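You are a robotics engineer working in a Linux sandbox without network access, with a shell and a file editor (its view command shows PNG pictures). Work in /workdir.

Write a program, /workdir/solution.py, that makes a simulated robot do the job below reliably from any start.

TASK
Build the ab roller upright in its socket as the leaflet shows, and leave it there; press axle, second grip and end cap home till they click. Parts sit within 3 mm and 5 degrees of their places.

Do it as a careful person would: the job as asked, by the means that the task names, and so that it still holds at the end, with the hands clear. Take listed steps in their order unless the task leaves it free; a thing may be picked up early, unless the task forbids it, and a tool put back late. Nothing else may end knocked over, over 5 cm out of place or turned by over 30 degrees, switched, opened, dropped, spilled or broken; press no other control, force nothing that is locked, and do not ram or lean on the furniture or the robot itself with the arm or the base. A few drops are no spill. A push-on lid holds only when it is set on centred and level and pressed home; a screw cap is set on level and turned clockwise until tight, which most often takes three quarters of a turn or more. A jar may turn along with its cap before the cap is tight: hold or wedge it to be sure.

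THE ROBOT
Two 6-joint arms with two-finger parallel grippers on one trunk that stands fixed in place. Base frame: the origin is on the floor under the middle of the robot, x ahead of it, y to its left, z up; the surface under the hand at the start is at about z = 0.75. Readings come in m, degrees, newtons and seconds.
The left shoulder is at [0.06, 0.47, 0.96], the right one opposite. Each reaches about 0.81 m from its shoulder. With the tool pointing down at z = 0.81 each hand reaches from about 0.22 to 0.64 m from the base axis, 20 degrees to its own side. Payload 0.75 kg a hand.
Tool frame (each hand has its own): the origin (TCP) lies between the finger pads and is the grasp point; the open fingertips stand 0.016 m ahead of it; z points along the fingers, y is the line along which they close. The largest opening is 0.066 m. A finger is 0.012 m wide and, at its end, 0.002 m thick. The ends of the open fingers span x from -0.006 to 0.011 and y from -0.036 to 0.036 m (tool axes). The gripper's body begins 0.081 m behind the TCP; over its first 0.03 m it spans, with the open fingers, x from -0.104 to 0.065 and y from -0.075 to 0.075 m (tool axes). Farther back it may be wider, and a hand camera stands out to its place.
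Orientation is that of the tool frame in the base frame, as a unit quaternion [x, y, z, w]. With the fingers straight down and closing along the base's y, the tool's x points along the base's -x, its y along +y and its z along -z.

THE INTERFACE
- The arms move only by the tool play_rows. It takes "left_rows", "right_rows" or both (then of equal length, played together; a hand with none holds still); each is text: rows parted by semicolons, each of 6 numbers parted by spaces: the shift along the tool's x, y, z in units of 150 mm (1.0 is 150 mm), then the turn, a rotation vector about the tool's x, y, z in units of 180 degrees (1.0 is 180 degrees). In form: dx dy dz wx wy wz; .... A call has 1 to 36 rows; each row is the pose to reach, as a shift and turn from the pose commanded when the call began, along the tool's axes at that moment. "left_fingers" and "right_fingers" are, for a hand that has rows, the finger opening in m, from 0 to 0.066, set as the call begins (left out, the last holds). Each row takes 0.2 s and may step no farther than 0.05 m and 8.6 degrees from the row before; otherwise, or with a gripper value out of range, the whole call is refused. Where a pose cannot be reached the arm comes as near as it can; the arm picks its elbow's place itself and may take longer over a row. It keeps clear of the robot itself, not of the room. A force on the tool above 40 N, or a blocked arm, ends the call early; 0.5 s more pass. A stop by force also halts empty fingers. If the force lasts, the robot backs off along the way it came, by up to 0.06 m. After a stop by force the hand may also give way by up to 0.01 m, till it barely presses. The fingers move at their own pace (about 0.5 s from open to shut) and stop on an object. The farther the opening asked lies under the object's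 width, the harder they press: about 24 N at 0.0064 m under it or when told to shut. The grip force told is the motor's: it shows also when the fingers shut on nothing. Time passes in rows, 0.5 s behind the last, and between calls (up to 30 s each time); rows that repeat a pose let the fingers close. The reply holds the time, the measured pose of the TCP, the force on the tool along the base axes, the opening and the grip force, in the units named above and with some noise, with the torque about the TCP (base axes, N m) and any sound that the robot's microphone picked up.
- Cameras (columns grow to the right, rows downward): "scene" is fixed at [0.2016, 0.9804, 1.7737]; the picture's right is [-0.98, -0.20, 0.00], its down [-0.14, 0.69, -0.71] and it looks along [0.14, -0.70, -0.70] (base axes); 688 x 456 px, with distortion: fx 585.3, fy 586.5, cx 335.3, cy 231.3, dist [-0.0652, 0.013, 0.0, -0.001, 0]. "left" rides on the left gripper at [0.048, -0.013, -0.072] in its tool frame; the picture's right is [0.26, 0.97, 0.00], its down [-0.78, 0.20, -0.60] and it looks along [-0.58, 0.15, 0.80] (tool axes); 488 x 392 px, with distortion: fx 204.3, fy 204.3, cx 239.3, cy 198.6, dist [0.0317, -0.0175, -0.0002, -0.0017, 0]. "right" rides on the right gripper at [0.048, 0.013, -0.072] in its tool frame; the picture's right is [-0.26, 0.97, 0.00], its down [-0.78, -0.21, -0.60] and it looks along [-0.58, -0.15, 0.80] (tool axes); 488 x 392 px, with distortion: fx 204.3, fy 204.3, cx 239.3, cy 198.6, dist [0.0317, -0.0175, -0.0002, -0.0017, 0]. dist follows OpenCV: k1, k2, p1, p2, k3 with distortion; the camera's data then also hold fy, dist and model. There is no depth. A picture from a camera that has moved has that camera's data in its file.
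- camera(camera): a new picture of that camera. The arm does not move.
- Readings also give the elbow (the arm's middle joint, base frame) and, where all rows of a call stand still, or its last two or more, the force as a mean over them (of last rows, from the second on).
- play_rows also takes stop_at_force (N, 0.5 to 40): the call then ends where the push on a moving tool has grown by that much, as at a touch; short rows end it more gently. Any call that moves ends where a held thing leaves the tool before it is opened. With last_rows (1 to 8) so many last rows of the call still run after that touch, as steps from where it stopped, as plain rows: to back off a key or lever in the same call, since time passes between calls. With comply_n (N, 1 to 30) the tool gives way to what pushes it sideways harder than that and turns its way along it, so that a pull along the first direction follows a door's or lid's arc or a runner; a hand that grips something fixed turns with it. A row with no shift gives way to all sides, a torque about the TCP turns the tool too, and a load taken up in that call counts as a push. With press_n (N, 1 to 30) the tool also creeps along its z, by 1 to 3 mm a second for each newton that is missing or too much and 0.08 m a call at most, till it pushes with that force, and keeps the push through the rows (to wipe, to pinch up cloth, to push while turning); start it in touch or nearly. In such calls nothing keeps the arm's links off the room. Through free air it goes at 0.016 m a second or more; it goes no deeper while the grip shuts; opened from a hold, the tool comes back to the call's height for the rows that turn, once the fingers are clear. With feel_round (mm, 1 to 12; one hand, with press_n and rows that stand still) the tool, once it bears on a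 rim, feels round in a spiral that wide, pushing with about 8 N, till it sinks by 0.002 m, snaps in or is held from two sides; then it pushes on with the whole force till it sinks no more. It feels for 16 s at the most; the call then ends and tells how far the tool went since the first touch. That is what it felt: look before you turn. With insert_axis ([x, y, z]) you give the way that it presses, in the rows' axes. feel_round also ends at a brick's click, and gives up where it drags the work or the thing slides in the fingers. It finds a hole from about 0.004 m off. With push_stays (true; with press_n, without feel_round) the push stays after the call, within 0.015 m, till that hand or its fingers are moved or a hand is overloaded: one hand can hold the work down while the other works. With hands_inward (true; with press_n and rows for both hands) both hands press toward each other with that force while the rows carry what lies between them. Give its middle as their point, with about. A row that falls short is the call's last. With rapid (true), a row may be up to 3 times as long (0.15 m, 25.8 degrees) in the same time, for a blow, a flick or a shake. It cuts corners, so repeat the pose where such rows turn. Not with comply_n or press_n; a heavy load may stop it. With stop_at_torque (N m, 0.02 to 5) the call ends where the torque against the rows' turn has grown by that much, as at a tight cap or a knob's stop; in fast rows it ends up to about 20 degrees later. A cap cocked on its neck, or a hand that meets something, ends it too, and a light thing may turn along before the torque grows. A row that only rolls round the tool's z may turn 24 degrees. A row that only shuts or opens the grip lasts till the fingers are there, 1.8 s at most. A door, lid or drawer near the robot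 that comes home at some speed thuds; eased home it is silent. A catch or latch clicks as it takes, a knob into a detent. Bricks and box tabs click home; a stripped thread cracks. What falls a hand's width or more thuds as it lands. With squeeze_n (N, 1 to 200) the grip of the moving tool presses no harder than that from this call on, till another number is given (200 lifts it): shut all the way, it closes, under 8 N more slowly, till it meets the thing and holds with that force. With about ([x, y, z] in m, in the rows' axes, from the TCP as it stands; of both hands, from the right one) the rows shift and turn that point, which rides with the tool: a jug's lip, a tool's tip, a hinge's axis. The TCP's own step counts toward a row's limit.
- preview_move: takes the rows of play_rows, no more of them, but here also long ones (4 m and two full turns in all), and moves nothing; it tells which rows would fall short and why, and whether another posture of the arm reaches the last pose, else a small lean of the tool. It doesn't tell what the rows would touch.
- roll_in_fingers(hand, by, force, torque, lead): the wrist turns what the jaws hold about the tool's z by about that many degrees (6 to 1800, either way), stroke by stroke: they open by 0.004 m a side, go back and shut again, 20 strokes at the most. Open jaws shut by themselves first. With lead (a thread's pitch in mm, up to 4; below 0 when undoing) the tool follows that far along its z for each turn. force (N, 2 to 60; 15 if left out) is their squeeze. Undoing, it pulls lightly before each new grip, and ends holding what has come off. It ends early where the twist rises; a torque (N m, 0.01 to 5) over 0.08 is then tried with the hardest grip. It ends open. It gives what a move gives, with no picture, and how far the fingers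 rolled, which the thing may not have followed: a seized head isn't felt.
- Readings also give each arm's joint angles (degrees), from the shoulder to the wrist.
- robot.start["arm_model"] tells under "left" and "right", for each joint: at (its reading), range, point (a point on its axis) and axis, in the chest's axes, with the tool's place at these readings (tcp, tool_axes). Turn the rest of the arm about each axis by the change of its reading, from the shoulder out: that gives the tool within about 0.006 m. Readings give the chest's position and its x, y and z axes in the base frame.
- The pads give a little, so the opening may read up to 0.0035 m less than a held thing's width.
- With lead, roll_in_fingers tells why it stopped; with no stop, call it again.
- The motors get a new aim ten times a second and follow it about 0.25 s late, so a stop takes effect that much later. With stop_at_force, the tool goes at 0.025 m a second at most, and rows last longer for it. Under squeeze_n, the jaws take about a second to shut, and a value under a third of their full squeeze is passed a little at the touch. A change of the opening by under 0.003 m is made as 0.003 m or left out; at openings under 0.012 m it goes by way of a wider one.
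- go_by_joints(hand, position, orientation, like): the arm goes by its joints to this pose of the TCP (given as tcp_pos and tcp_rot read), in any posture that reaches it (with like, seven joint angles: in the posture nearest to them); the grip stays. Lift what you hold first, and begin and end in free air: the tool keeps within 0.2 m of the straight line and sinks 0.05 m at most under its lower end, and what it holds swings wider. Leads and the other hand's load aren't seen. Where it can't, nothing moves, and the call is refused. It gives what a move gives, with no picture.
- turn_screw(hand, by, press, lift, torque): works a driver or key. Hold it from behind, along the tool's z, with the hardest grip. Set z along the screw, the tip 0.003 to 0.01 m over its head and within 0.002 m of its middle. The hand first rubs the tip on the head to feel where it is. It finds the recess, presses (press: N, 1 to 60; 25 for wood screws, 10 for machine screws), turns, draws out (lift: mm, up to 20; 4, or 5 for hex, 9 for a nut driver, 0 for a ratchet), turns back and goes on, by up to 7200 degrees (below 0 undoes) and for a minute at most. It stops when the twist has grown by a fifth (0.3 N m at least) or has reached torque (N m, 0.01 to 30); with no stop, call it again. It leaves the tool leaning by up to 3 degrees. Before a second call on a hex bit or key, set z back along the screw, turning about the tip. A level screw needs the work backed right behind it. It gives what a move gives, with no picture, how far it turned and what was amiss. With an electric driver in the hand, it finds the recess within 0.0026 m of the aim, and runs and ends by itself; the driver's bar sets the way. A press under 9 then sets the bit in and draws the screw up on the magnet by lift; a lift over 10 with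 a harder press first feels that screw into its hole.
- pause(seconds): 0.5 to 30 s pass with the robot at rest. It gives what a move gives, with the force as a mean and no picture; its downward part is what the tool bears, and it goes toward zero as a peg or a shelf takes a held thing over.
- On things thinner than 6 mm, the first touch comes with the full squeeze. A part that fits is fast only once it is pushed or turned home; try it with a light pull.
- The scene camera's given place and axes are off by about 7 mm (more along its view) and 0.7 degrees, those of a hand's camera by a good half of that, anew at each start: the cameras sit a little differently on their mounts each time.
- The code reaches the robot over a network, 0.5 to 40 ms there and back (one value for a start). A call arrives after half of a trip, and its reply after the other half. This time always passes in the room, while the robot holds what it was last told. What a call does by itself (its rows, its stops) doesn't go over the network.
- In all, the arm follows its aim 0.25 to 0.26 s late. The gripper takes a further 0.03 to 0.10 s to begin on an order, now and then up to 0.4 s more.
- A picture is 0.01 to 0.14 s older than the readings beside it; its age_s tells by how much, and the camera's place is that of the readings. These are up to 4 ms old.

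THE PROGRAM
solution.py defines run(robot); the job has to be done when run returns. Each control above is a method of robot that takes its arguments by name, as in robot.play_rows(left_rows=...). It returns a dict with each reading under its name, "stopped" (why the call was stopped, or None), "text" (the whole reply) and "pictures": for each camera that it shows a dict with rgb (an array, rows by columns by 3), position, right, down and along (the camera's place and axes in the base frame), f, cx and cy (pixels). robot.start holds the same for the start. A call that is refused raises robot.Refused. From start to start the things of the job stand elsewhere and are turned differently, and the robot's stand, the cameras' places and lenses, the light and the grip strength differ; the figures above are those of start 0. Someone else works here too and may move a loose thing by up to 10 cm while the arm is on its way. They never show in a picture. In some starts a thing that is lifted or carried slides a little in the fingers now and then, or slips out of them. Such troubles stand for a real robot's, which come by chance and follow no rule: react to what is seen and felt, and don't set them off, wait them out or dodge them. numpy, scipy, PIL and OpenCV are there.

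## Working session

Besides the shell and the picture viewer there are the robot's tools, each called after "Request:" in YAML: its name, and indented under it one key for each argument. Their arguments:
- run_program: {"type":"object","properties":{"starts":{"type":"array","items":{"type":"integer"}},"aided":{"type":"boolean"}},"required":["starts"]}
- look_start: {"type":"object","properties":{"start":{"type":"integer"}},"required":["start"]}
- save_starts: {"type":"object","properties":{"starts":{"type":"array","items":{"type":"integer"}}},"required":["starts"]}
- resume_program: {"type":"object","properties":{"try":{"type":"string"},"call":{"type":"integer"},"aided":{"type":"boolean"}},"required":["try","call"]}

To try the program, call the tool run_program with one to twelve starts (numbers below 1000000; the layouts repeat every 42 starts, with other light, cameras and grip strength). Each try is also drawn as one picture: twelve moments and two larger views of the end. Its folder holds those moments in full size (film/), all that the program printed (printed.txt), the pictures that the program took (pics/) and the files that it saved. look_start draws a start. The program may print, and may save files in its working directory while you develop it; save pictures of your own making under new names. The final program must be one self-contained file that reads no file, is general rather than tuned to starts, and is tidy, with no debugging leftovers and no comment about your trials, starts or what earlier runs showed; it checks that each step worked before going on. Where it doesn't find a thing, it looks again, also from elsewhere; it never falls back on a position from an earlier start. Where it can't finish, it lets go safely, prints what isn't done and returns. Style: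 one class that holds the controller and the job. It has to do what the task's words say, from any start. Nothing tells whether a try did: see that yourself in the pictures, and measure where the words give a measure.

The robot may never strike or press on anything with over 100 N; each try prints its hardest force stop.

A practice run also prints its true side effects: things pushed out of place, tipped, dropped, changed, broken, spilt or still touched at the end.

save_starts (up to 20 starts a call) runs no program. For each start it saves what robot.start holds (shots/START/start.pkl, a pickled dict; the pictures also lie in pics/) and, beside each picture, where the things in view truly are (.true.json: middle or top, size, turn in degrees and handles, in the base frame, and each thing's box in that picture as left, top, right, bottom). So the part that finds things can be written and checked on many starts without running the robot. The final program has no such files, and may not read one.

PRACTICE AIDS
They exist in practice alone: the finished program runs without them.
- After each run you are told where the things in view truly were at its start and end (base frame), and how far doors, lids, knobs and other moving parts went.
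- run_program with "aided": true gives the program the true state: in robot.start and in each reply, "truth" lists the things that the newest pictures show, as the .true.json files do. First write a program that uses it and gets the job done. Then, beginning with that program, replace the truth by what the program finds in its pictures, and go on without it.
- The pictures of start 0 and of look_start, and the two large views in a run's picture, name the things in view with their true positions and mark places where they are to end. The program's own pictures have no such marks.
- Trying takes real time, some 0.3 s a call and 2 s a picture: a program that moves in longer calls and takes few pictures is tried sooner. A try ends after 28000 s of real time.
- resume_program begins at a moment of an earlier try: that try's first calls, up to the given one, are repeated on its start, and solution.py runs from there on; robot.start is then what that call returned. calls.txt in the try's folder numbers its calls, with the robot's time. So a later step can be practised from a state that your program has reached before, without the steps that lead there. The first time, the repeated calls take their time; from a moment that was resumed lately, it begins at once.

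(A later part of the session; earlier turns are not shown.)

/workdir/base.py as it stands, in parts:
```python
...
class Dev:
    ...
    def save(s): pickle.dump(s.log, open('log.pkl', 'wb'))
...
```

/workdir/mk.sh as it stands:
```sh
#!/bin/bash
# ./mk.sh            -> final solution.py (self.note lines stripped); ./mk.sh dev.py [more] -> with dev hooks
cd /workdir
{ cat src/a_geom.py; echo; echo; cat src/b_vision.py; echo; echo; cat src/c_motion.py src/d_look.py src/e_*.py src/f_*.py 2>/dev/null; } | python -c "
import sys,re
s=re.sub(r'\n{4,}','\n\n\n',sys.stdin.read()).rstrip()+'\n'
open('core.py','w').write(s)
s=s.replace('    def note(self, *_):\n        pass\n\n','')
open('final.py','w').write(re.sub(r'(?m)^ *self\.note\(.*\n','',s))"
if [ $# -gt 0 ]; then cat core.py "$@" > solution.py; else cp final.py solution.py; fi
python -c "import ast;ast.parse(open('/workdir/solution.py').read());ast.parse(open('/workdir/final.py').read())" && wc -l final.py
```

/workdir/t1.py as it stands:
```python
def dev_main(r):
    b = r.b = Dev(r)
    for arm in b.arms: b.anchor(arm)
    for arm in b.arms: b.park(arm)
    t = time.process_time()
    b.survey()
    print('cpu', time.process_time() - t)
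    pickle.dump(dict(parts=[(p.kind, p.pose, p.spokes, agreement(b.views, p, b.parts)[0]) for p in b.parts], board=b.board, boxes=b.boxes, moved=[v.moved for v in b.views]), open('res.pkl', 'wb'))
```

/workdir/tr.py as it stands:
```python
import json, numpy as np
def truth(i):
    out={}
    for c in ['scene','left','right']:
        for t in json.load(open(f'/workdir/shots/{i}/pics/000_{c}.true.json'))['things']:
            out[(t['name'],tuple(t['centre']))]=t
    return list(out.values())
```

```bash
cd /workdir && (timeout 560 python dry.py $(seq 0 19) > /tmp/d1.txt 2>&1 & timeout 560 python dry.py $(seq 20 39) > /tmp/d2.txt 2>&1; wait); cat /tmp/d1.txt /tmp/d2.txt | sed -E 's/\[[^]]*\] //g; s/w[0-9]+,[0-9.]+ //g' | cut -c1-220
```

```text
0 ok 813s cpu24 ax:R70/0.4 gu:L35/0.7 >(5) gr:R120/1.5 >(9) sp:L35/0.6 wh:R40/0.6 sp:L35/1.2 wh:L40/2.5 gu:R35/0.6 gr:L70/0.6 ca:R35/0.8
1 ok 873s cpu28 ax:L70/0.4 gu:L35/0.6 >(6) ca:R30/0.2 >(inf) gr:L60/3.8 >(10) sp:L35/0.9 wh:L40/0.6 sp:L35/0.9 wh:R45/3.9 gu:R45/2.7 gr:L70/0.5 ca:L30/0.2
2 ok 832s cpu29 ax:R70/0.5 gu:L35/0.7 >(5) gr:R80/2.9 >(inf) sp:L35/1.5 wh:L40/0.6 sp:L30/0.4 wh:R40/3.5 gu:L35/0.4 gr:R80/1.0 ca:L30/0.4
3 ok 734s cpu23 ax:R70/0.4 gu:R35/0.5 wh:L40/0.7 sp:L40/1.5 wh:R40/0.6 gu:R35/0.3 gr:L70/2.2 ca:R40/1.1
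4 ok 802s cpu29 ax:R70/0.4 gu:R35/0.6 >(inf) gu:L35/0.1 >(9) sp:L35/0.6 wh:L45/3.7 sp:R40/1.3 wh:R40/0.7 gu:R35/0.3 gr:R90/2.1 ca:R30/0.4
5 ok 942s cpu33 ax:R70/0.5 gu:R35/0.7 >(9) gr:R60/1.3 >(inf) gu:L35/0.1 wh:R40/0.7 sp:R30/0.4 >(inf) wh:L40/0.3 wh:R40/0.5 gu:R35/0.5 gr:R70/0.5 ca:R30/0.4
6 ok 779s cpu29 ax:R70/0.5 gu:R35/1.3 >(10) sp:L30/0.5 wh:L40/0.7 sp:R30/0.3 wh:R40/0.7 gu:L40/0.7 gr:R90/1.4 ca:R30/0.4
7 ok 722s cpu22 ax:R70/0.4 gu:R35/0.4 wh:L40/0.7 sp:L35/1.2 wh:R40/0.6 gu:L40/0.9 gr:R70/0.5 ca:R40/1.2
8 ok 797s cpu27 ax:R70/0.5 gu:R35/0.4 >(8) gr:R100/1.6 >(5) sp:L30/0.2 wh:L40/0.7 sp:L30/0.4 wh:R40/0.7 gu:L40/0.7 gr:R70/0.4 ca:R40/1.2
9 ok 770s cpu25 ax:L70/0.4 gu:L35/0.6 >(6) sp:L30/0.3 wh:L40/0.7 sp:L30/0.4 wh:R45/2.0 gu:R35/0.7 gr:R70/0.3 ca:L30/0.5
10 ok 797s cpu30 ax:R70/0.4 gu:R35/0.6 >(6) gr:L70/2.7 >(8) sp:L30/0.2 wh:R40/0.6 sp:R30/0.7 wh:L40/0.6 gu:L35/0.4 gr:L70/0.4 ca:R30/0.3
11 ok 828s cpu27 ax:R70/0.4 gu:R35/0.5 >(inf) gr:R120/2.5 >(6) sp:R30/0.2 wh:L45/3.5 sp:R30/0.4 wh:R40/0.7 gu:L40/1.5 gr:L70/0.6 ca:R30/0.3
12 ok 890s cpu32 ax:R80/0.5 gu:R35/0.7 >(6) gr:L110/3.7 >(5) gu:R35/0.7 >(4) wh:L40/0.3 wh:R40/1.7 sp:R35/3.0 wh:R35/1.3 gu:R35/0.4 gr:L70/0.5 ca:R30/0.4
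13 ok 803s cpu25 ax:R70/0.5 gu:R35/0.6 >(4) gu:L35/0.2 wh:L50/3.6 sp:R30/0.4 wh:R40/0.7 gu:R35/0.2 gr:R90/2.1 ca:R30/0.3
14 ok 826s cpu35 ax:R80/0.6 gu:R35/0.6 >(inf) gr:R120/1.1 >(6) sp:R30/0.3 wh:R40/0.7 sp:R30/1.0 wh:R45/2.2 gu:R35/0.4 gr:R70/0.5 ca:R30/0.5
15 ok 752s cpu24 ax:R70/0.5 gu:L35/0.4 wh:L40/0.7 sp:R40/3.6 wh:R40/0.6 gu:R35/0.4 gr:R70/2.1 ca:R30/0.4
16 ok 847s cpu32 ax:R70/1.5 gu:R35/0.7 >(6) gr:L100/1.3 >(13) sp:L30/0.3 wh:L40/0.6 sp:L30/0.4 wh:R40/0.7 gu:L35/0.3 gr:R80/0.9 ca:R30/0.3
17 ok 765s cpu23 ax:R70/0.4 gu:R35/0.4 >(6) sp:L30/0.2 wh:L40/0.6 sp:L30/0.4 wh:R45/1.9 gu:L40/0.8 gr:R70/1.6 ca:L40/1.1
18 ok 768s cpu23 ax:R70/0.4 gu:R35/1.5 >(9) sp:R30/0.7 wh:L40/3.2 sp:R30/0.4 wh:R40/0.6 gu:R35/0.4 gr:R70/2.7 ca:R30/0.4
20 ok 819s cpu27 ax:R70/0.4 gu:L35/0.5 >(5) ca:R30/0.7 >(5) gr:L70/2.1 >(15) sp:L30/0.3 wh:L40/0.6 sp:L30/0.4 wh:R45/1.9 gu:R40/2.0 gr:L70/0.4 ca:L35/0.8
21 ok 777s cpu23 ax:R70/0.4 gu:L35/0.4 >none wh:R40/2.6 sp:L40/2.3 wh:L40/0.6 gu:R40/0.8 >(7) gr:R80/6.6 gr:R70/0.5 ca:L40/1.0
22 ok 781s cpu26 ax:R70/0.4 gu:R35/0.6 >(9) sp:L35/0.7 wh:L40/0.6 sp:L30/0.4 wh:R40/0.6 gu:L35/0.4 gr:L80/2.2 ca:R30/0.4
23 ok 863s cpu33 ax:L70/2.7 gu:R35/0.5 >(inf) gr:L80/3.9 >(12) sp:L35/1.1 wh:L40/1.2 sp:L30/0.5 wh:R40/1.1 gu:L40/0.9 gr:L70/0.6 ca:R40/1.3
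24 ok 823s cpu28 ax:L70/0.4 gu:L35/0.6 >(4) sp:L30/0.3 wh:L40/0.8 sp:L30/0.6 wh:R40/3.0 gu:L35/0.4 gr:R60/3.9 ca:L30/0.1
25 ok 820s cpu25 ax:L70/0.4 gu:L35/0.6 >(6) gr:L70/1.7 wh:L40/0.7 sp:L40/2.0 wh:R45/3.3 gu:L35/0.4 gr:L70/1.1 ca:L30/0.2
26 ok 755s cpu27 ax:R70/0.4 gu:R35/0.6 >(5) sp:R30/0.2 wh:R40/0.6 sp:L30/0.4 wh:L40/0.7 gu:L35/0.3 gr:R50/1.8 ca:R30/0.4
27 ok 803s cpu33 ax:L70/0.9 gu:L35/0.7 >(inf) sp:R30/1.9 wh:L40/0.9 sp:L30/0.2 wh:R45/2.3 gu:L40/0.9 gr:R70/3.3 ca:L30/1.2
28 ok 755s cpu25 ax:R70/0.9 gu:R35/0.7 wh:R40/0.7 sp:L30/0.5 wh:L40/0.6 gu:L35/0.4 gr:R90/1.4 ca:R30/0.4
29 ok 725s cpu18 ax:R70/0.5 gu:L45/2.8 wh:L45/4.2 sp:L45/2.6 wh:R40/0.6 gu:R35/0.5 gr:R60/0.7 ca:R30/0.4
30 ok 766s cpu27 ax:L70/0.4 gu:L35/0.9 >(6) sp:L30/0.3 wh:L40/0.7 sp:L30/0.4 wh:R40/0.7 gu:R40/1.4 gr:L90/2.2 ca:L35/0.7
31 ok 784s cpu27 ax:R70/1.3 gu:R40/0.9 >(7) gr:L50/1.4 >(6) sp:L30/0.5 wh:L40/0.6 sp:L30/0.4 wh:R40/2.6 gu:L40/0.8 gr:L70/0.7 ca:L30/0.7
32 ok 761s cpu24 ax:R70/0.4 gu:L35/0.4 >(9) sp:L35/0.7 wh:R40/0.7 sp:L30/0.6 wh:L40/1.3 gu:L35/0.3 gr:R70/0.9 ca:R30/0.5
33 ok 738s cpu20 ax:R70/0.4 gu:R35/0.6 wh:R40/0.7 sp:L30/0.4 wh:L40/0.6 gu:L40/0.8 gr:L50/1.7 ca:R30/0.4
34 ok 799s cpu23 ax:R70/0.4 gu:L35/0.6 >(6) gr:L110/2.4 wh:R45/1.9 sp:L40/2.0 wh:L40/0.7 gu:R40/1.2 gr:L80/1.0 ca:R45/2.5
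35 ok 793s cpu25 ax:R70/0.4 gu:R35/0.5 >(5) gu:L35/0.2 wh:L45/3.5 sp:R35/0.8 wh:R40/0.6 gu:R40/0.6 gr:L60/1.3 ca:R30/0.3
36 ok 794s cpu25 ax:R70/1.4 gu:R35/0.8 >(7) sp:L30/0.1 wh:R40/0.5 sp:R30/0.5 wh:R40/0.8 gu:R30/1.5 gr:R70/0.5 ca:R10/3.2
37 ok 753s cpu25 ax:R70/0.4 gu:R35/0.6 wh:L45/2.3 sp:R30/0.3 wh:R40/0.6 gu:R35/0.2 gr:R50/1.0 ca:R30/0.3
38 ok 716s cpu20 ax:R70/0.4 gu:R35/0.6 wh:L40/0.6 sp:R30/0.3 wh:R40/0.7 gu:L40/0.7 gr:R70/0.4 ca:R30/0.3
39 ok 829s cpu27 ax:L70/1.4 gu:R35/0.5 >(4) gr:L110/0.7 wh:L40/1.3 sp:L30/0.5 wh:R40/1.4 gu:L40/0.9 gr:R70/0.5 ca:R40/1.4
```

```bash
cd /workdir && cp -r src old/src_run027 && ./mk.sh && grep -n "note\|truth\|open(\|pickle\|savefig\|imwrite" solution.py; python -m pyflakes solution.py 2>/dev/null; tail -8 solution.py
```

```text
1669 final.py
513:    """Place a view by its arm's calibration, and note how it would follow a change of that."""
        elif self.stack.pose[2, 2] < np.cos(3 * DEG):
            print("Not done. The roller is built, but leans in its socket.")
        else:
            print("The roller is built and stands in its socket.")


def run(robot):
    Builder(robot).build()
```

Request:
run_program:
  starts: [40,41,84,44,47,56]

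```text
start 40: the program ran to its end; ended at 1158 s after 501 calls; force stops 0; side effects: none; picture: runs/027_start40/film.png
truly, at the start (base frame, m): hand guard middle [0.321, -0.223, 0.768], turned 19.0 degrees; roller wheel middle [0.308, 0.233, 0.776], turned 54.0 degrees; wheel spacer middle [0.308, 0.034, 0.77], turned 90.0 degrees; roller wheel middle [0.449, -0.37, 0.776], turned 59.0 degrees; hand guard middle [0.362, -0.108, 0.768], turned 137.0 degrees; roller axle middle [0.244, -0.035, 0.78], turned -177.0 degrees; bare roller grip middle [0.49, -0.002, 0.766], turned 8.0 degrees; grip end cap middle [0.23, -0.254, 0.769], turned -2.0 degrees; capped roller grip middle [0.355, -0.035, 0.812], turned -87.0 degrees; ab roller board middle [0.335, -0.036, 0.773], turned -87.0 degrees; ab roller leaflet middle [0.645, 0.057, 0.883], turned -84.0 degrees
truly, at the end (base frame, m): hand guard middle [0.354, -0.035, 0.952], turned -74.0 degrees; roller wheel middle [0.355, -0.034, 0.888], turned -86.0 degrees; wheel spacer middle [0.354, -0.035, 0.91], turned 102.0 degrees; roller wheel middle [0.354, -0.035, 0.932], turned -177.0 degrees; hand guard middle [0.354, -0.035, 0.868], turned 59.0 degrees; bare roller grip middle [0.355, -0.035, 1.008], turned 158.0 degrees; grip end cap middle [0.355, -0.035, 1.053], turned -84.0 degrees
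The roller is built and stands in its socket.

start 41: the program ran to its end; ended at 1214 s after 550 calls; force stops 0; side effects: none; picture: runs/027_start41/film.png
truly, at the start (base frame, m): hand guard middle [0.413, 0.106, 0.768], turned -78.0 degrees; roller wheel middle [0.337, 0.31, 0.776], turned -143.0 degrees; wheel spacer middle [0.436, -0.05, 0.77], turned -75.0 degrees; roller wheel middle [0.404, -0.345, 0.776], turned 122.0 degrees; hand guard middle [0.434, -0.172, 0.768], turned 49.0 degrees; roller axle middle [0.275, -0.025, 0.78], turned -168.0 degrees; bare roller grip middle [0.603, -0.134, 0.766], turned 161.0 degrees; grip end cap middle [0.311, -0.161, 0.769], turned -161.0 degrees; capped roller grip middle [0.385, -0.007, 0.812], turned -78.0 degrees; ab roller board middle [0.365, -0.011, 0.773], turned -78.0 degrees; ab roller leaflet middle [0.672, 0.111, 0.883], turned -75.0 degrees
truly, at the end (base frame, m): hand guard middle [0.385, -0.007, 0.868], turned -23.0 degrees; roller wheel middle [0.385, -0.007, 0.888], turned 102.0 degrees; wheel spacer middle [0.385, -0.007, 0.91], turned -5.0 degrees; roller wheel middle [0.385, -0.007, 0.932], turned 10.0 degrees; hand guard middle [0.385, -0.006, 0.952], turned 5.0 degrees; bare roller grip middle [0.385, -0.007, 1.008], turned 34.0 degrees; grip end cap middle [0.385, -0.007, 1.053], turned 104.0 degrees
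Mishap: the grip is not in sight.
The roller is built and stands in its socket.

start 84: the program ran to its end; ended at 1159 s after 504 calls; force stops 0; side effects: none; picture: runs/027_start84/film.png
truly, at the start (base frame, m): hand guard middle [0.529, 0.064, 0.768], turned -100.0 degrees; roller wheel middle [0.525, 0.311, 0.776], turned 61.0 degrees; wheel spacer middle [0.405, -0.015, 0.77], turned 20.0 degrees; roller wheel middle [0.433, -0.368, 0.776], turned -169.0 degrees; hand guard middle [0.398, -0.135, 0.768], turned -122.0 degrees; roller axle middle [0.353, -0.006, 0.78], turned 170.0 degrees; bare roller grip middle [0.576, -0.092, 0.775], turned 69.0 degrees; grip end cap middle [0.329, -0.196, 0.769], turned 61.0 degrees; capped roller grip middle [0.461, -0.031, 0.812], turned -100.0 degrees; ab roller board middle [0.441, -0.027, 0.773], turned -100.0 degrees
truly, at the end (base frame, m): hand guard middle [0.461, -0.031, 0.868], turned -90.0 degrees; roller wheel middle [0.461, -0.032, 0.932], turned 130.0 degrees; wheel spacer middle [0.461, -0.031, 0.91], turned 80.0 degrees; roller wheel middle [0.461, -0.032, 0.888], turned -11.0 degrees; hand guard middle [0.461, -0.032, 0.952], turned -167.0 degrees; bare roller grip middle [0.461, -0.031, 1.008], turned 50.0 degrees; grip end cap middle [0.461, -0.031, 1.053], turned -49.0 degrees
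The roller is built and stands in its socket.

start 44: the program ran to its end; ended at 1252 s after 557 calls; force stops 0; side effects: none; picture: runs/027_start44/film.png
truly, at the start (base frame, m): hand guard middle [0.417, 0.278, 0.768], turned 147.0 degrees; roller wheel middle [0.411, 0.424, 0.776], turned -81.0 degrees; wheel spacer middle [0.387, 0.081, 0.77], turned 23.0 degrees; roller wheel middle [0.577, -0.255, 0.776], turned -50.0 degrees; hand guard middle [0.407, -0.008, 0.768], turned 62.0 degrees; roller axle middle [0.328, 0.06, 0.78], turned -168.0 degrees; bare roller grip middle [0.536, 0.002, 0.778], turned 49.0 degrees; grip end cap middle [0.387, -0.093, 0.769], turned -151.0 degrees; capped roller grip middle [0.438, 0.078, 0.812], turned -78.0 degrees; ab roller board middle [0.418, 0.074, 0.773], turned -78.0 degrees
truly, at the end (base frame, m): hand guard middle [0.438, 0.078, 0.952], turned -122.0 degrees; roller wheel middle [0.438, 0.079, 0.888], turned 102.0 degrees; wheel spacer middle [0.438, 0.078, 0.91], turned 173.0 degrees; roller wheel middle [0.437, 0.078, 0.932], turned 56.0 degrees; hand guard middle [0.438, 0.078, 0.868], turned 18.0 degrees; bare roller grip middle [0.438, 0.078, 1.008], turned 72.0 degrees; grip end cap middle [0.438, 0.078, 1.053], turned 178.0 degrees
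The roller is built and stands in its socket.

start 47: the program ran to its end; ended at 1281 s after 538 calls; force stops 0; side effects: none; picture: runs/027_start47/film.png
truly, at the start (base frame, m): hand guard middle [0.485, -0.075, 0.768], turned -99.0 degrees; roller wheel middle [0.417, 0.163, 0.776], turned 19.0 degrees; wheel spacer middle [0.391, -0.05, 0.77], turned 80.0 degrees; roller wheel middle [0.383, -0.493, 0.776], turned 96.0 degrees; hand guard middle [0.379, -0.271, 0.768], turned -99.0 degrees; roller axle middle [0.311, -0.149, 0.78], turned 171.0 degrees; bare roller grip middle [0.545, -0.084, 0.778], turned -32.0 degrees; grip end cap middle [0.298, -0.277, 0.769], turned -114.0 degrees; capped roller grip middle [0.42, -0.171, 0.812], turned -99.0 degrees; ab roller board middle [0.4, -0.168, 0.773], turned -99.0 degrees
truly, at the end (base frame, m): hand guard middle [0.42, -0.171, 0.952], turned -7.0 degrees; roller wheel middle [0.42, -0.171, 0.932], turned 81.0 degrees; wheel spacer middle [0.42, -0.171, 0.91], turned 142.0 degrees; roller wheel middle [0.42, -0.171, 0.888], turned -100.0 degrees; bare roller grip middle [0.42, -0.171, 1.008], turned 82.0 degrees; grip end cap middle [0.42, -0.171, 1.053], turned 173.0 degrees
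The roller is built and stands in its socket.

start 56: the program ran to its end; ended at 1251 s after 535 calls; force stops 0; side effects: none; picture: runs/027_start56/film.png
truly, at the start (base frame, m): hand guard middle [0.395, -0.026, 0.768], turned 155.0 degrees; roller wheel middle [0.402, 0.165, 0.776], turned 85.0 degrees; wheel spacer middle [0.334, -0.114, 0.77], turned 113.0 degrees; roller wheel middle [0.398, -0.451, 0.776], turned -178.0 degrees; hand guard middle [0.327, -0.315, 0.768], turned 83.0 degrees; roller axle middle [0.278, -0.143, 0.78], turned 175.0 degrees; bare roller grip middle [0.468, -0.187, 0.778], turned 175.0 degrees; grip end cap middle [0.257, -0.327, 0.769], turned 27.0 degrees; capped roller grip middle [0.388, -0.159, 0.812], turned -95.0 degrees; ab roller board middle [0.368, -0.157, 0.773], turned -95.0 degrees
truly, at the end (base frame, m): hand guard middle [0.388, -0.159, 0.952], turned -171.0 degrees; roller wheel middle [0.388, -0.159, 0.932], turned -6.0 degrees; wheel spacer middle [0.389, -0.158, 0.91], turned 39.0 degrees; roller wheel middle [0.389, -0.159, 0.888], turned -96.0 degrees; bare roller grip middle [0.388, -0.158, 1.008], turned 58.0 degrees; grip end cap middle [0.388, -0.158, 1.053], turned -37.0 degrees
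Mishap: the guard is not where it was.
The roller is built and stands in its socket.
```

```bash
cd /workdir && cmp solution.py final.py && echo same && for d in runs/027_*; do echo "== $d"; cat $d/printed.txt; ls $d | tr '\n' ' '; echo; grep -c . $d/calls.txt; done; head -5 runs/027_start40/calls.txt | cut -c1-200
```

```text
same
== runs/027_start40
The roller is built and stands in its socket.
calls.txt film film.png pics printed.txt solution.py 
501
== runs/027_start41
Mishap: the grip is not in sight.
The roller is built and stands in its socket.
calls.txt film film.png pics printed.txt solution.py 
550
== runs/027_start44
The roller is built and stands in its socket.
calls.txt film film.png pics printed.txt solution.py 
557
== runs/027_start47
The roller is built and stands in its socket.
calls.txt film film.png pics printed.txt solution.py 
538
== runs/027_start56
Mishap: the guard is not where it was.
The roller is built and stands in its socket.
calls.txt film film.png pics printed.txt solution.py 
535
== runs/027_start84
The roller is built and stands in its socket.
calls.txt film film.png pics printed.txt solution.py 
504
1 0.8 s go_by_joints
2 1.5 s go_by_joints
3 7.2 s play_rows
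4 11.3 s play_rows
5 13.9 s play_rows
```

View /workdir/runs/027_start47/film.png

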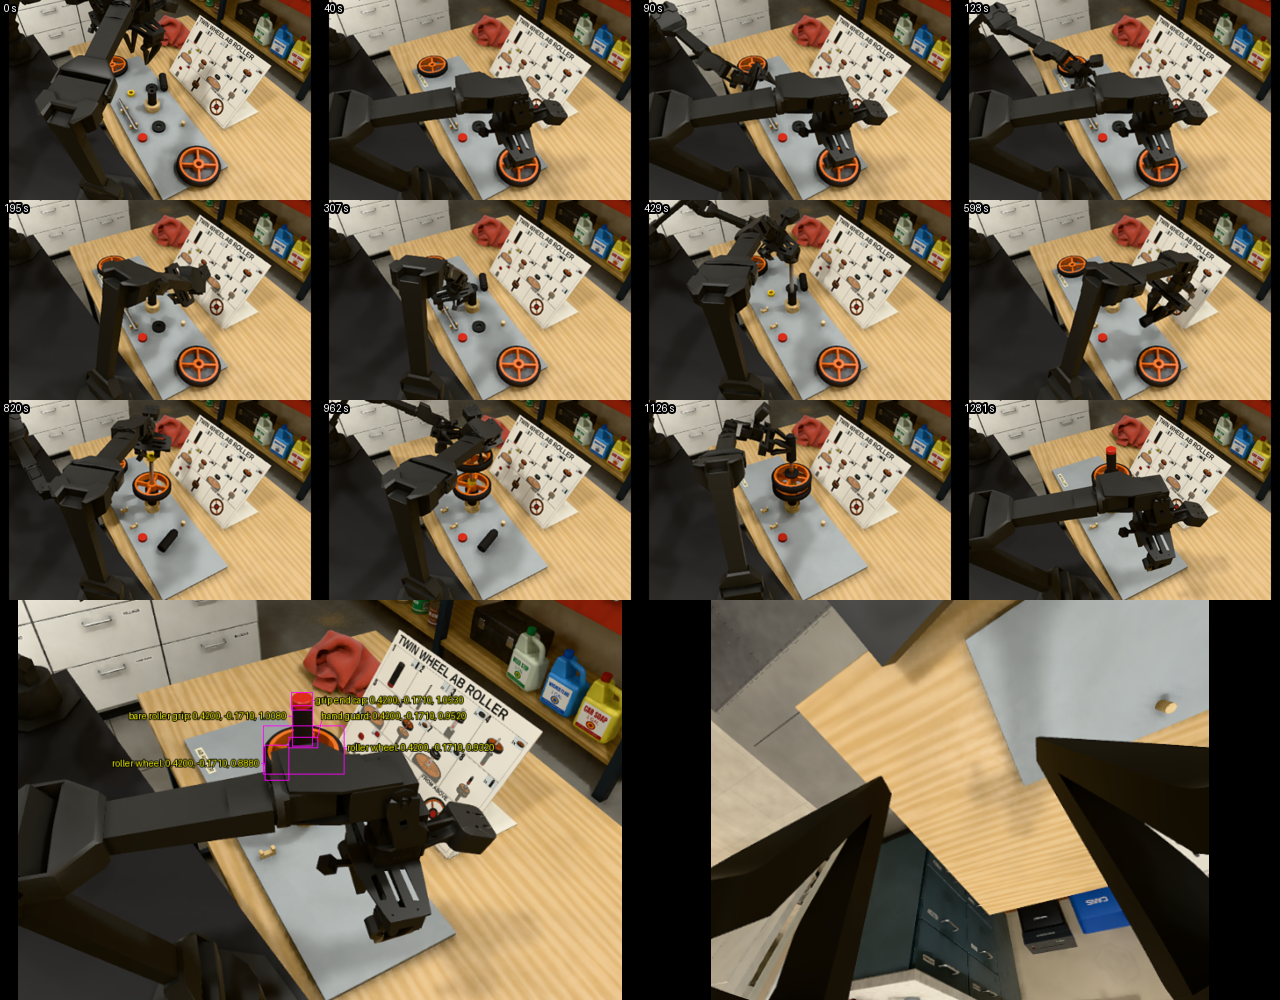

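View /workdir/runs/027_start56/film.png

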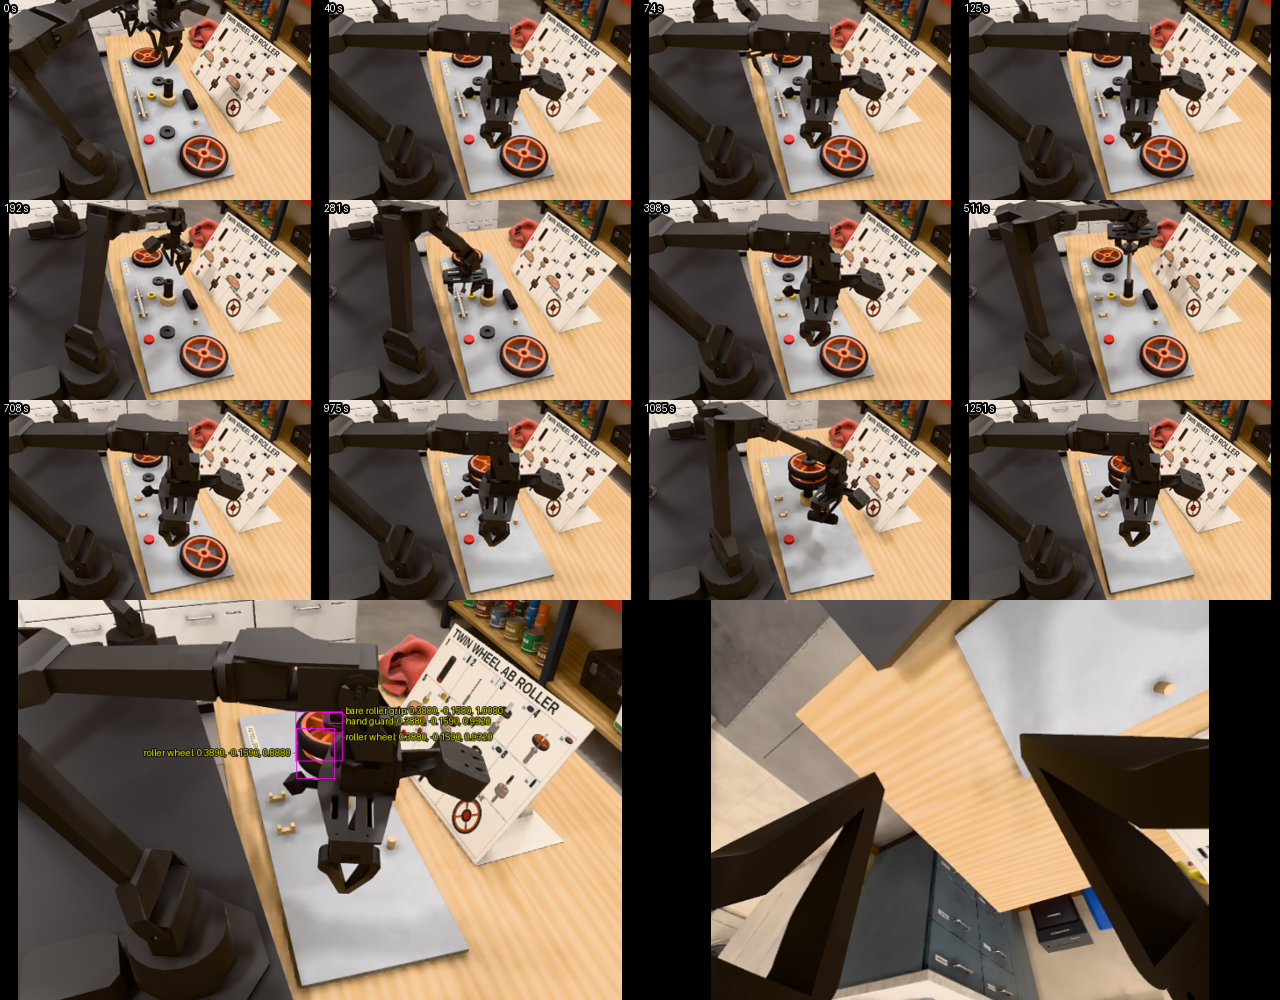

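```bash
cd /workdir && ls runs/027_start47/pics | wc -l; ls runs/027_start47/pics | tail -6; cat > fin.py <<'E'
import sys,glob
from PIL import Image,ImageDraw
dirs=sorted(glob.glob(f'runs/{sys.argv[1]}_*')); k=int(sys.argv[2]) if len(sys.argv)>2 else 0
W,H=488,392; cols=4; rows=(2*len(dirs)+cols-1)//cols
M=Image.new('RGB',(W*cols,H*rows))
for i,d in enumerate(dirs):
    P=sorted(glob.glob(d+'/pics/*.png')+glob.glob(d+'/pics/*.jpg')); P=P[:len(P)-k][-2:]
    for j,p in enumerate(P):
        im=Image.open(p).convert('RGB').resize((W,H)); ImageDraw.Draw(im).text((4,4),d[5:]+' '+p.split('/')[-1],fill=(0,255,0))
        n=2*i+j; M.paste(im,(n%cols*W,n//cols*H))
M.save(f'v/fin_{sys.argv[1]}_{k}.png')
E
python fin.py 027
```

```text
270
575_right.json
575_right.png
588_left.json
588_left.png
589_right.json
589_right.png
```

View /workdir/runs/027_start41/film.png

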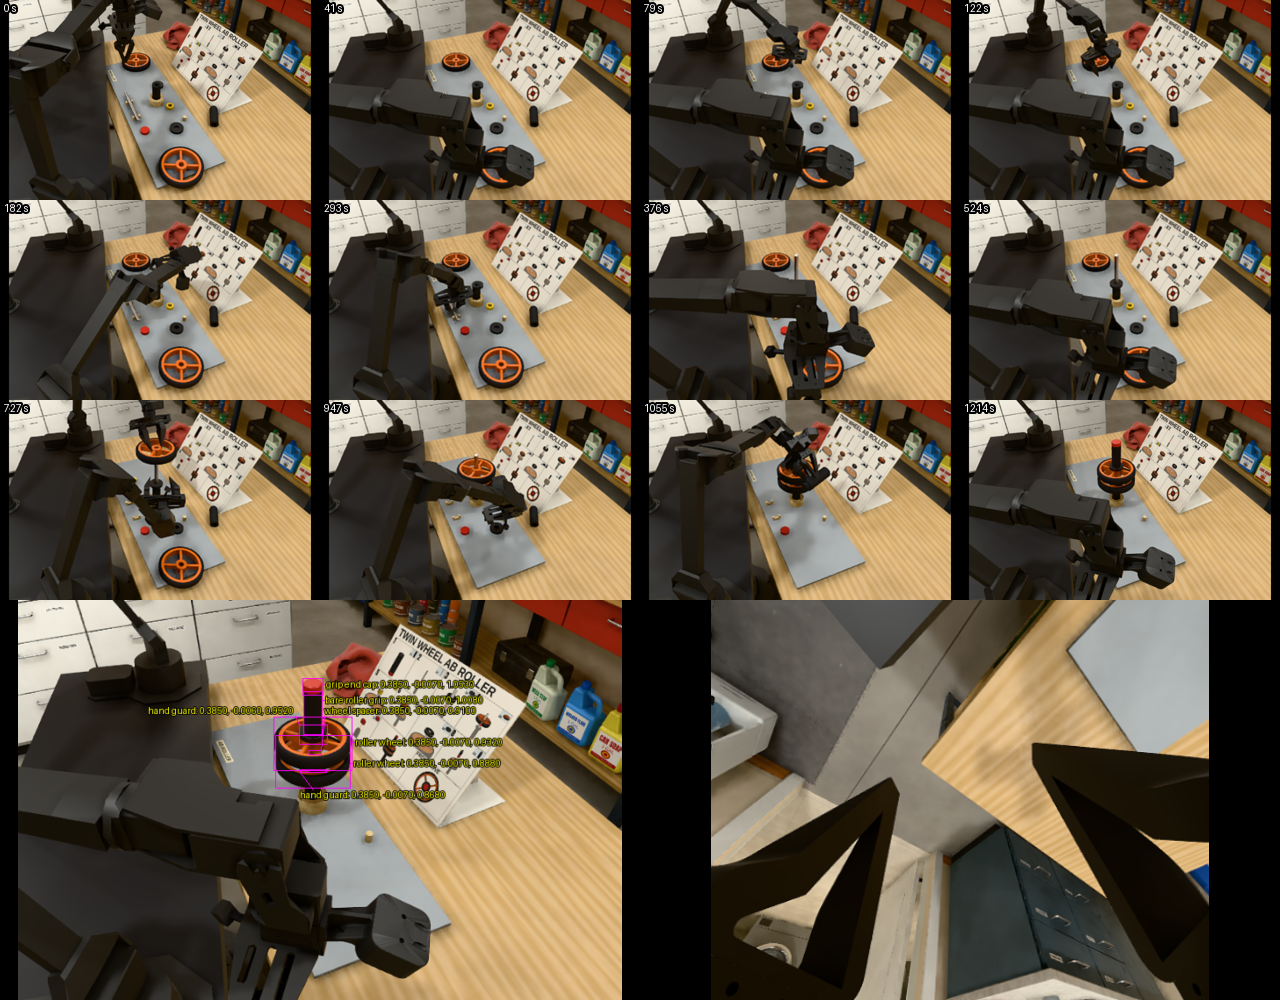

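```bash
cd /workdir && cat dev.py t2.py replay.py | head -150; ls runs/027_start41/pics/*.png | xargs -n1 basename | tr '\n' ' '; grep camera runs/027_start41/calls.txt | awk '{printf "%s:%s ", $1,$2}'
```

```text
# ======== dev hooks
import pickle, time, traceback
cv2.setNumThreads(1)
np.set_printoptions(precision=2, suppress=True, linewidth=200)
class Logged:
    def __init__(s, r):
        s.r = r; s.start = r.start; s.Refused = r.Refused; s.log = [('start', {}, s.slim(r.start), None)]; s.b = None
    def slim(s, rep):
        rep = dict(rep); rep['pictures'] = {k: {a: b for a, b in p.items() if a != 'rgb'} for k, p in (rep.get('pictures') or {}).items()}
        return rep
    def __getattr__(s, name):
        def f(**kw):
            if len(s.log) > 3000: raise SystemError('too many calls')
            try: rep = getattr(s.r, name)(**kw)
            except s.r.Refused as e:
                s.log.append((name, kw, {'refused': str(e)}, None)); print('REFUSED', name, e); raise
            s.log.append((name, kw, s.slim(rep), None))
            return rep
        return f
LIMIT = 1200
def run(robot):
    import sys, os, threading, faulthandler
    r = Logged(robot); keep = sys.stdout; sys.stdout = open('dev.txt', 'w', buffering=1)
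    def bark():
        print('WATCHDOG'); faulthandler.dump_traceback(sys.stdout); pickle.dump(list(r.log), open('log.pkl', 'wb')); os._exit(3)
    dog = threading.Timer(LIMIT, bark); dog.daemon = True; dog.start(); t0 = time.time()
    try: dev_main(r)
    except Exception: print(traceback.format_exc())
    finally:
        dog.cancel(); import resource; print('real %.0f cpu %.0f mem %d' % (time.time() - t0, time.process_time(), resource.getrusage(0).ru_maxrss // 1024))
        pickle.dump(r.log, open('log.pkl', 'wb')); sys.stdout.close(); sys.stdout = keep

def overlay(view, parts, scene, crop=None, scale=1.0):
    im = (np.clip(view.image * (0.6 + 0.4 * view.mask[..., None]), 0, 1) ** 0.7 * 255).astype(np.uint8)[..., ::-1].copy()
    im = cv2.resize(im, None, fx=scale, fy=scale, interpolation=cv2.INTER_CUBIC)
    for p in parts:
        pts, n, m = outline(view, p, scene)
        at = project(view, pts); c = contrast(view, p, at, n, m)
        for (x, y), k in zip((at + .5) * scale - .5, c):
            if 0 <= x < im.shape[1] - 1 and 0 <= y < im.shape[0] - 1: im[int(round(y)), int(round(x))] = (0, 255, 0) if k > .5 else (255, 0, 255)
    return im
def sheet(ims, name, cols=3):
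    H = max(i.shape[0] for i in ims); W = max(i.shape[1] for i in ims)
    o = np.zeros(((len(ims) + cols - 1) // cols * H, min(cols, len(ims)) * W, 3), np.uint8)
    for k, i in enumerate(ims): o[k // cols * H:k // cols * H + i.shape[0], k % cols * W:k % cols * W + i.shape[1]] = i
    cv2.imwrite(name, o)
def wrap(angle, period=2 * np.pi): return (angle + period / 2) % period - period / 2
def desc(p): return '%s %s ax %s' % (p.kind, (middle(p) * 1000).round(1), (np.arcsin(np.clip(p.pose[:3, 2], -1, 1)) / DEG).round(1))
def fmt(a):
    if hasattr(a, 'kind'): return desc(a)
    if hasattr(a, 'shoulder'): return a.name
    if isinstance(a, tuple) and len(a) == 2 and np.shape(a[0]) == (4, 4): return str(motion_between(*a) * np.repeat([1000, 57.3], 3))
    if isinstance(a, float): return '%.4g' % a
    return str(a)
class Dev(Builder):
    out = ''; n = 0; verbose = False
    states = None
    def keep(s, what, **more):
        import copy
        if s.states is None: s.states = []
        arms = [{k: v for k, v in vars(a).items() if k != 'window'} for a in s.arms]
        s.states.append(copy.deepcopy(dict(what=what, call=len(s.robot.log) - 1, arms=arms, **more, **{k: getattr(s, k) for k in 'parts boxes socket stack board steps threaded clicked'.split()})))
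        pickle.dump(s.states, open(s.out + 'states.pkl', 'wb'))
    def read(s, reply):
        Builder.read(s, reply)
        for arm in s.arms: arm.force = np.array(reply.get(f"{arm.name}_mean force", reply[f"{arm.name}_ft_force"]))
    def measure(s, arm, *a, **k):
        s.keep('measure', arm=arm.name); return Builder.measure(s, arm, *a, **k)
    def seat_gap(s, part, seat):
        s.keep('seat', part=part, seat=seat); return Builder.seat_gap(s, part, seat)
    def pick(s, part, plan):
        s.keep('pick', part=part, arm=plan.arm.name, tool=plan.tool); return Builder.pick(s, part, plan)
    def look_around(s):
        s.keep('look'); return Builder.look_around(s)
    def note(s, tag, *a):
        if tag == 'survey':
            s.views = a[0]
            for p in s.parts: print(desc(p), '%.2f' % agreement(a[0], p, s.parts)[0], round(heading(p.pose[:3, 0]) / DEG))
            for arm in s.arms: print(arm.name, joint_offsets(arm) / DEG, arm.moved[6:], arm.camera_offset * 1000)
        elif tag == 'guess' and not s.verbose: pass
        elif tag == 'show':
            s.n += 1
            sheet([overlay(v, a[1], s.parts, scale=1.5) for v in a[0]], s.out + 'o%03d.jpg' % s.n, 2); print('  [o%03d]' % s.n, end=' ')
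        else: print('#%d' % (len(s.robot.log) - 1), tag, *map(fmt, a))
LIMIT = 2700
def dev_main(r):
    b = r.b = Dev(r)
    b.build()
"""python -i replay.py RUN [t1.py] : replays a run's log with the current code. Tolerant: motion replies are taken in order up to the next picture."""
import sys, pickle, glob, cv2, os
class Refused(Exception): pass
class End(BaseException): pass
class Replay:
    Refused = Refused
    def __init__(s, run):
        s.run = run; s.L = pickle.load(open(f'{run}/log.pkl', 'rb')); s.i = 0
        s.files = [f for f in sorted(glob.glob(f'{run}/pics/*.png'), key=lambda f: int(os.path.basename(f).split('_')[0])) if not os.path.basename(f).startswith('000')]; s.k = 0
        s.start = s.last = s.L[0][2]
    @property
    def log(s): return s.L[:s.i + 1]
    def camera(s, camera):
        s.i += 1
        while s.i < len(s.L) and s.L[s.i][0] != 'camera':
            s.last = s.L[s.i][2]; s.i += 1
            if 'text' in s.last: s.b.read(s.last)
        if s.i >= len(s.L) or s.L[s.i][1]['camera'] != camera: raise End('diverged at %d' % s.i)
        rep = dict(s.L[s.i][2]); rep['pictures'] = {camera: dict(rep['pictures'][camera], rgb=cv2.imread(s.files[s.k])[..., ::-1])}; s.k += 1
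        return rep
    def move(s, **kw):
        if s.i + 1 >= len(s.L): raise End('end')
        if s.L[s.i + 1][0] != 'camera':
            s.i += 1
            if 'refused' in s.L[s.i][2]: raise Refused(s.L[s.i][2]['refused'])
            s.last = s.L[s.i][2]
        return s.last
    play_rows = go_by_joints = pause = move
def load(*files):
    g = {'__name__': 'sol'}
    src = ''.join(open('/workdir/' + f).read() for f in (os.environ.get('CORE', 'core.py'), 'dev.py') + files); open('/tmp/sol.py', 'w').write(src)
    exec(compile(src, '/tmp/sol.py', 'exec'), g); g['Dev'].out = os.environ.get('OUT', '/workdir/v/')
    return g
if __name__ == '__main__':
    g = load(*sys.argv[2:]); r = Replay(os.path.abspath(sys.argv[1])); os.chdir('/workdir/v'); g['Dev'].verbose = bool(os.environ.get('V'))
    try: g['dev_main'](r)
    except End as e: print(e)
000_left.png 000_right.png 000_scene.png 008_left.png 011_left.png 013_left.png 017_right.png 020_right.png 022_right.png 028_left.png 034_left.png 042_left.png 046_left.png 050_left.png 054_left.png 057_left.png 062_left.png 065_left.png 067_left.png 073_right.png 077_right.png 080_right.png 083_right.png 088_right.png 093_right.png 097_right.png 099_right.png 101_right.png 104_right.png 109_right.png 111_right.png 116_right.png 118_right.png 132_left.png 133_right.png 135_left.png 138_left.png 139_right.png 150_left.png 151_right.png 166_left.png 167_right.png 178_left.png 180_left.png 195_left.png 196_right.png 198_right.png 202_left.png 203_right.png 213_left.png 214_right.png 222_left.png 223_right.png 228_left.png 230_left.png 232_left.png 234_left.png 238_right.png 240_right.png 242_right.png 244_right.png 252_left.png 254_left.png 256_left.png 259_left.png 263_right.png 265_right.png 267_right.png 270_right.png 274_right.png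 277_right.png 281_right.png 283_right.png 308_left.png 310_left.png 322_left.png 323_right.png 325_right.png 330_left.png 331_right.png 342_left.png 343_right.png 353_left.png 354_right.png 361_left.png 363_left.png 375_left.png 376_right.png 378_right.png 381_left.png 382_right.png 389_left.png 390_right.png 399_left.png 400_right.png 407_right.png 409_right.png 420_left.png 421_right.png 423_left.png 430_left.png 431_right.png 435_left.png 436_right.png 446_left.png 447_right.png 456_right.png 458_right.png 469_left.png 470_right.png 472_left.png 476_left.png 477_right.png 488_left.png 489_right.png 496_left.png 497_right.png 502_right.png 504_right.png 524_left.png 525_right.png 527_left.png 530_left.png 531_right.png 534_left.png 535_right.png 547_left.png 548_right.png 557_right.png 559_right.png 570_left.png 571_right.png 573_left.png 578_left.png 579_right.png 589_left.png 590_right.png 600_left.png 601_right.png 6:15.7 8:18.2 10:20.8 13:29.7 15:32.0 17:34.8 21:56.3 25:70.3 31:85.3 34:91.3 37:104.3 40:111.5 42:114.2 46:125.5 48:132.2 50:135.6 54:151.6 57:166.3 59:171.2 62:179.5 66:188.5 70:196.4 73:209.2 75:213.3 77:216.6 79:221.1 83:266.1 85:271.6 89:287.9 91:289.3 103:317.0 104:317.0 106:319.1 109:326.5 110:326.5 120:336.2 121:336.3 135:354.2 136:354.2 146:387.2 148:388.6 161:417.8 162:417.9 164:420.1 168:436.8 169:436.8 178:445.4 179:445.5 187:459.0 188:459.1 192:476.3 194:479.1 196:481.7 198:484.9 201:497.2 203:501.9 205:505.8 207:510.0 214:529.8 216:532.6 218:537.5 221:542.8 224:553.3 226:555.9 228:558.8 231:564.4 234:583.2 237:588.6 241:607.3 243:608.6 266:663.0 268:664.4 279:696.4 280:696.4 282:698.6 287:717.9 288:718.0 298:728.3 299:728.4 309:744.1 310:744.2 316:768.4 318:769.8 330:797.6 331:797.6 333:799.7 336:805.2 337:805.2 343:810.8 344:810.9 353:824.7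 354:824.8 361:847.4 363:848.8 373:875.0 374:875.1 376:877.4 382:896.7 383:896.7 387:901.2 388:901.2 398:915.7 399:915.8 407:947.5 409:948.9 420:971.5 421:971.6 423:973.7 427:985.3 428:985.4 439:995.9 440:995.9 446:1005.1 447:1005.2 452:1028.4 454:1029.7 473:1069.4 474:1069.4 476:1071.6 479:1076.7 480:1076.8 483:1080.0 484:1080.1 496:1095.8 497:1095.9 505:1127.3 507:1128.7 518:1160.4 519:1160.4 521:1162.4 525:1179.4 526:1179.4 536:1188.9 537:1189.0 547:1201.5 548:1201.6 
```

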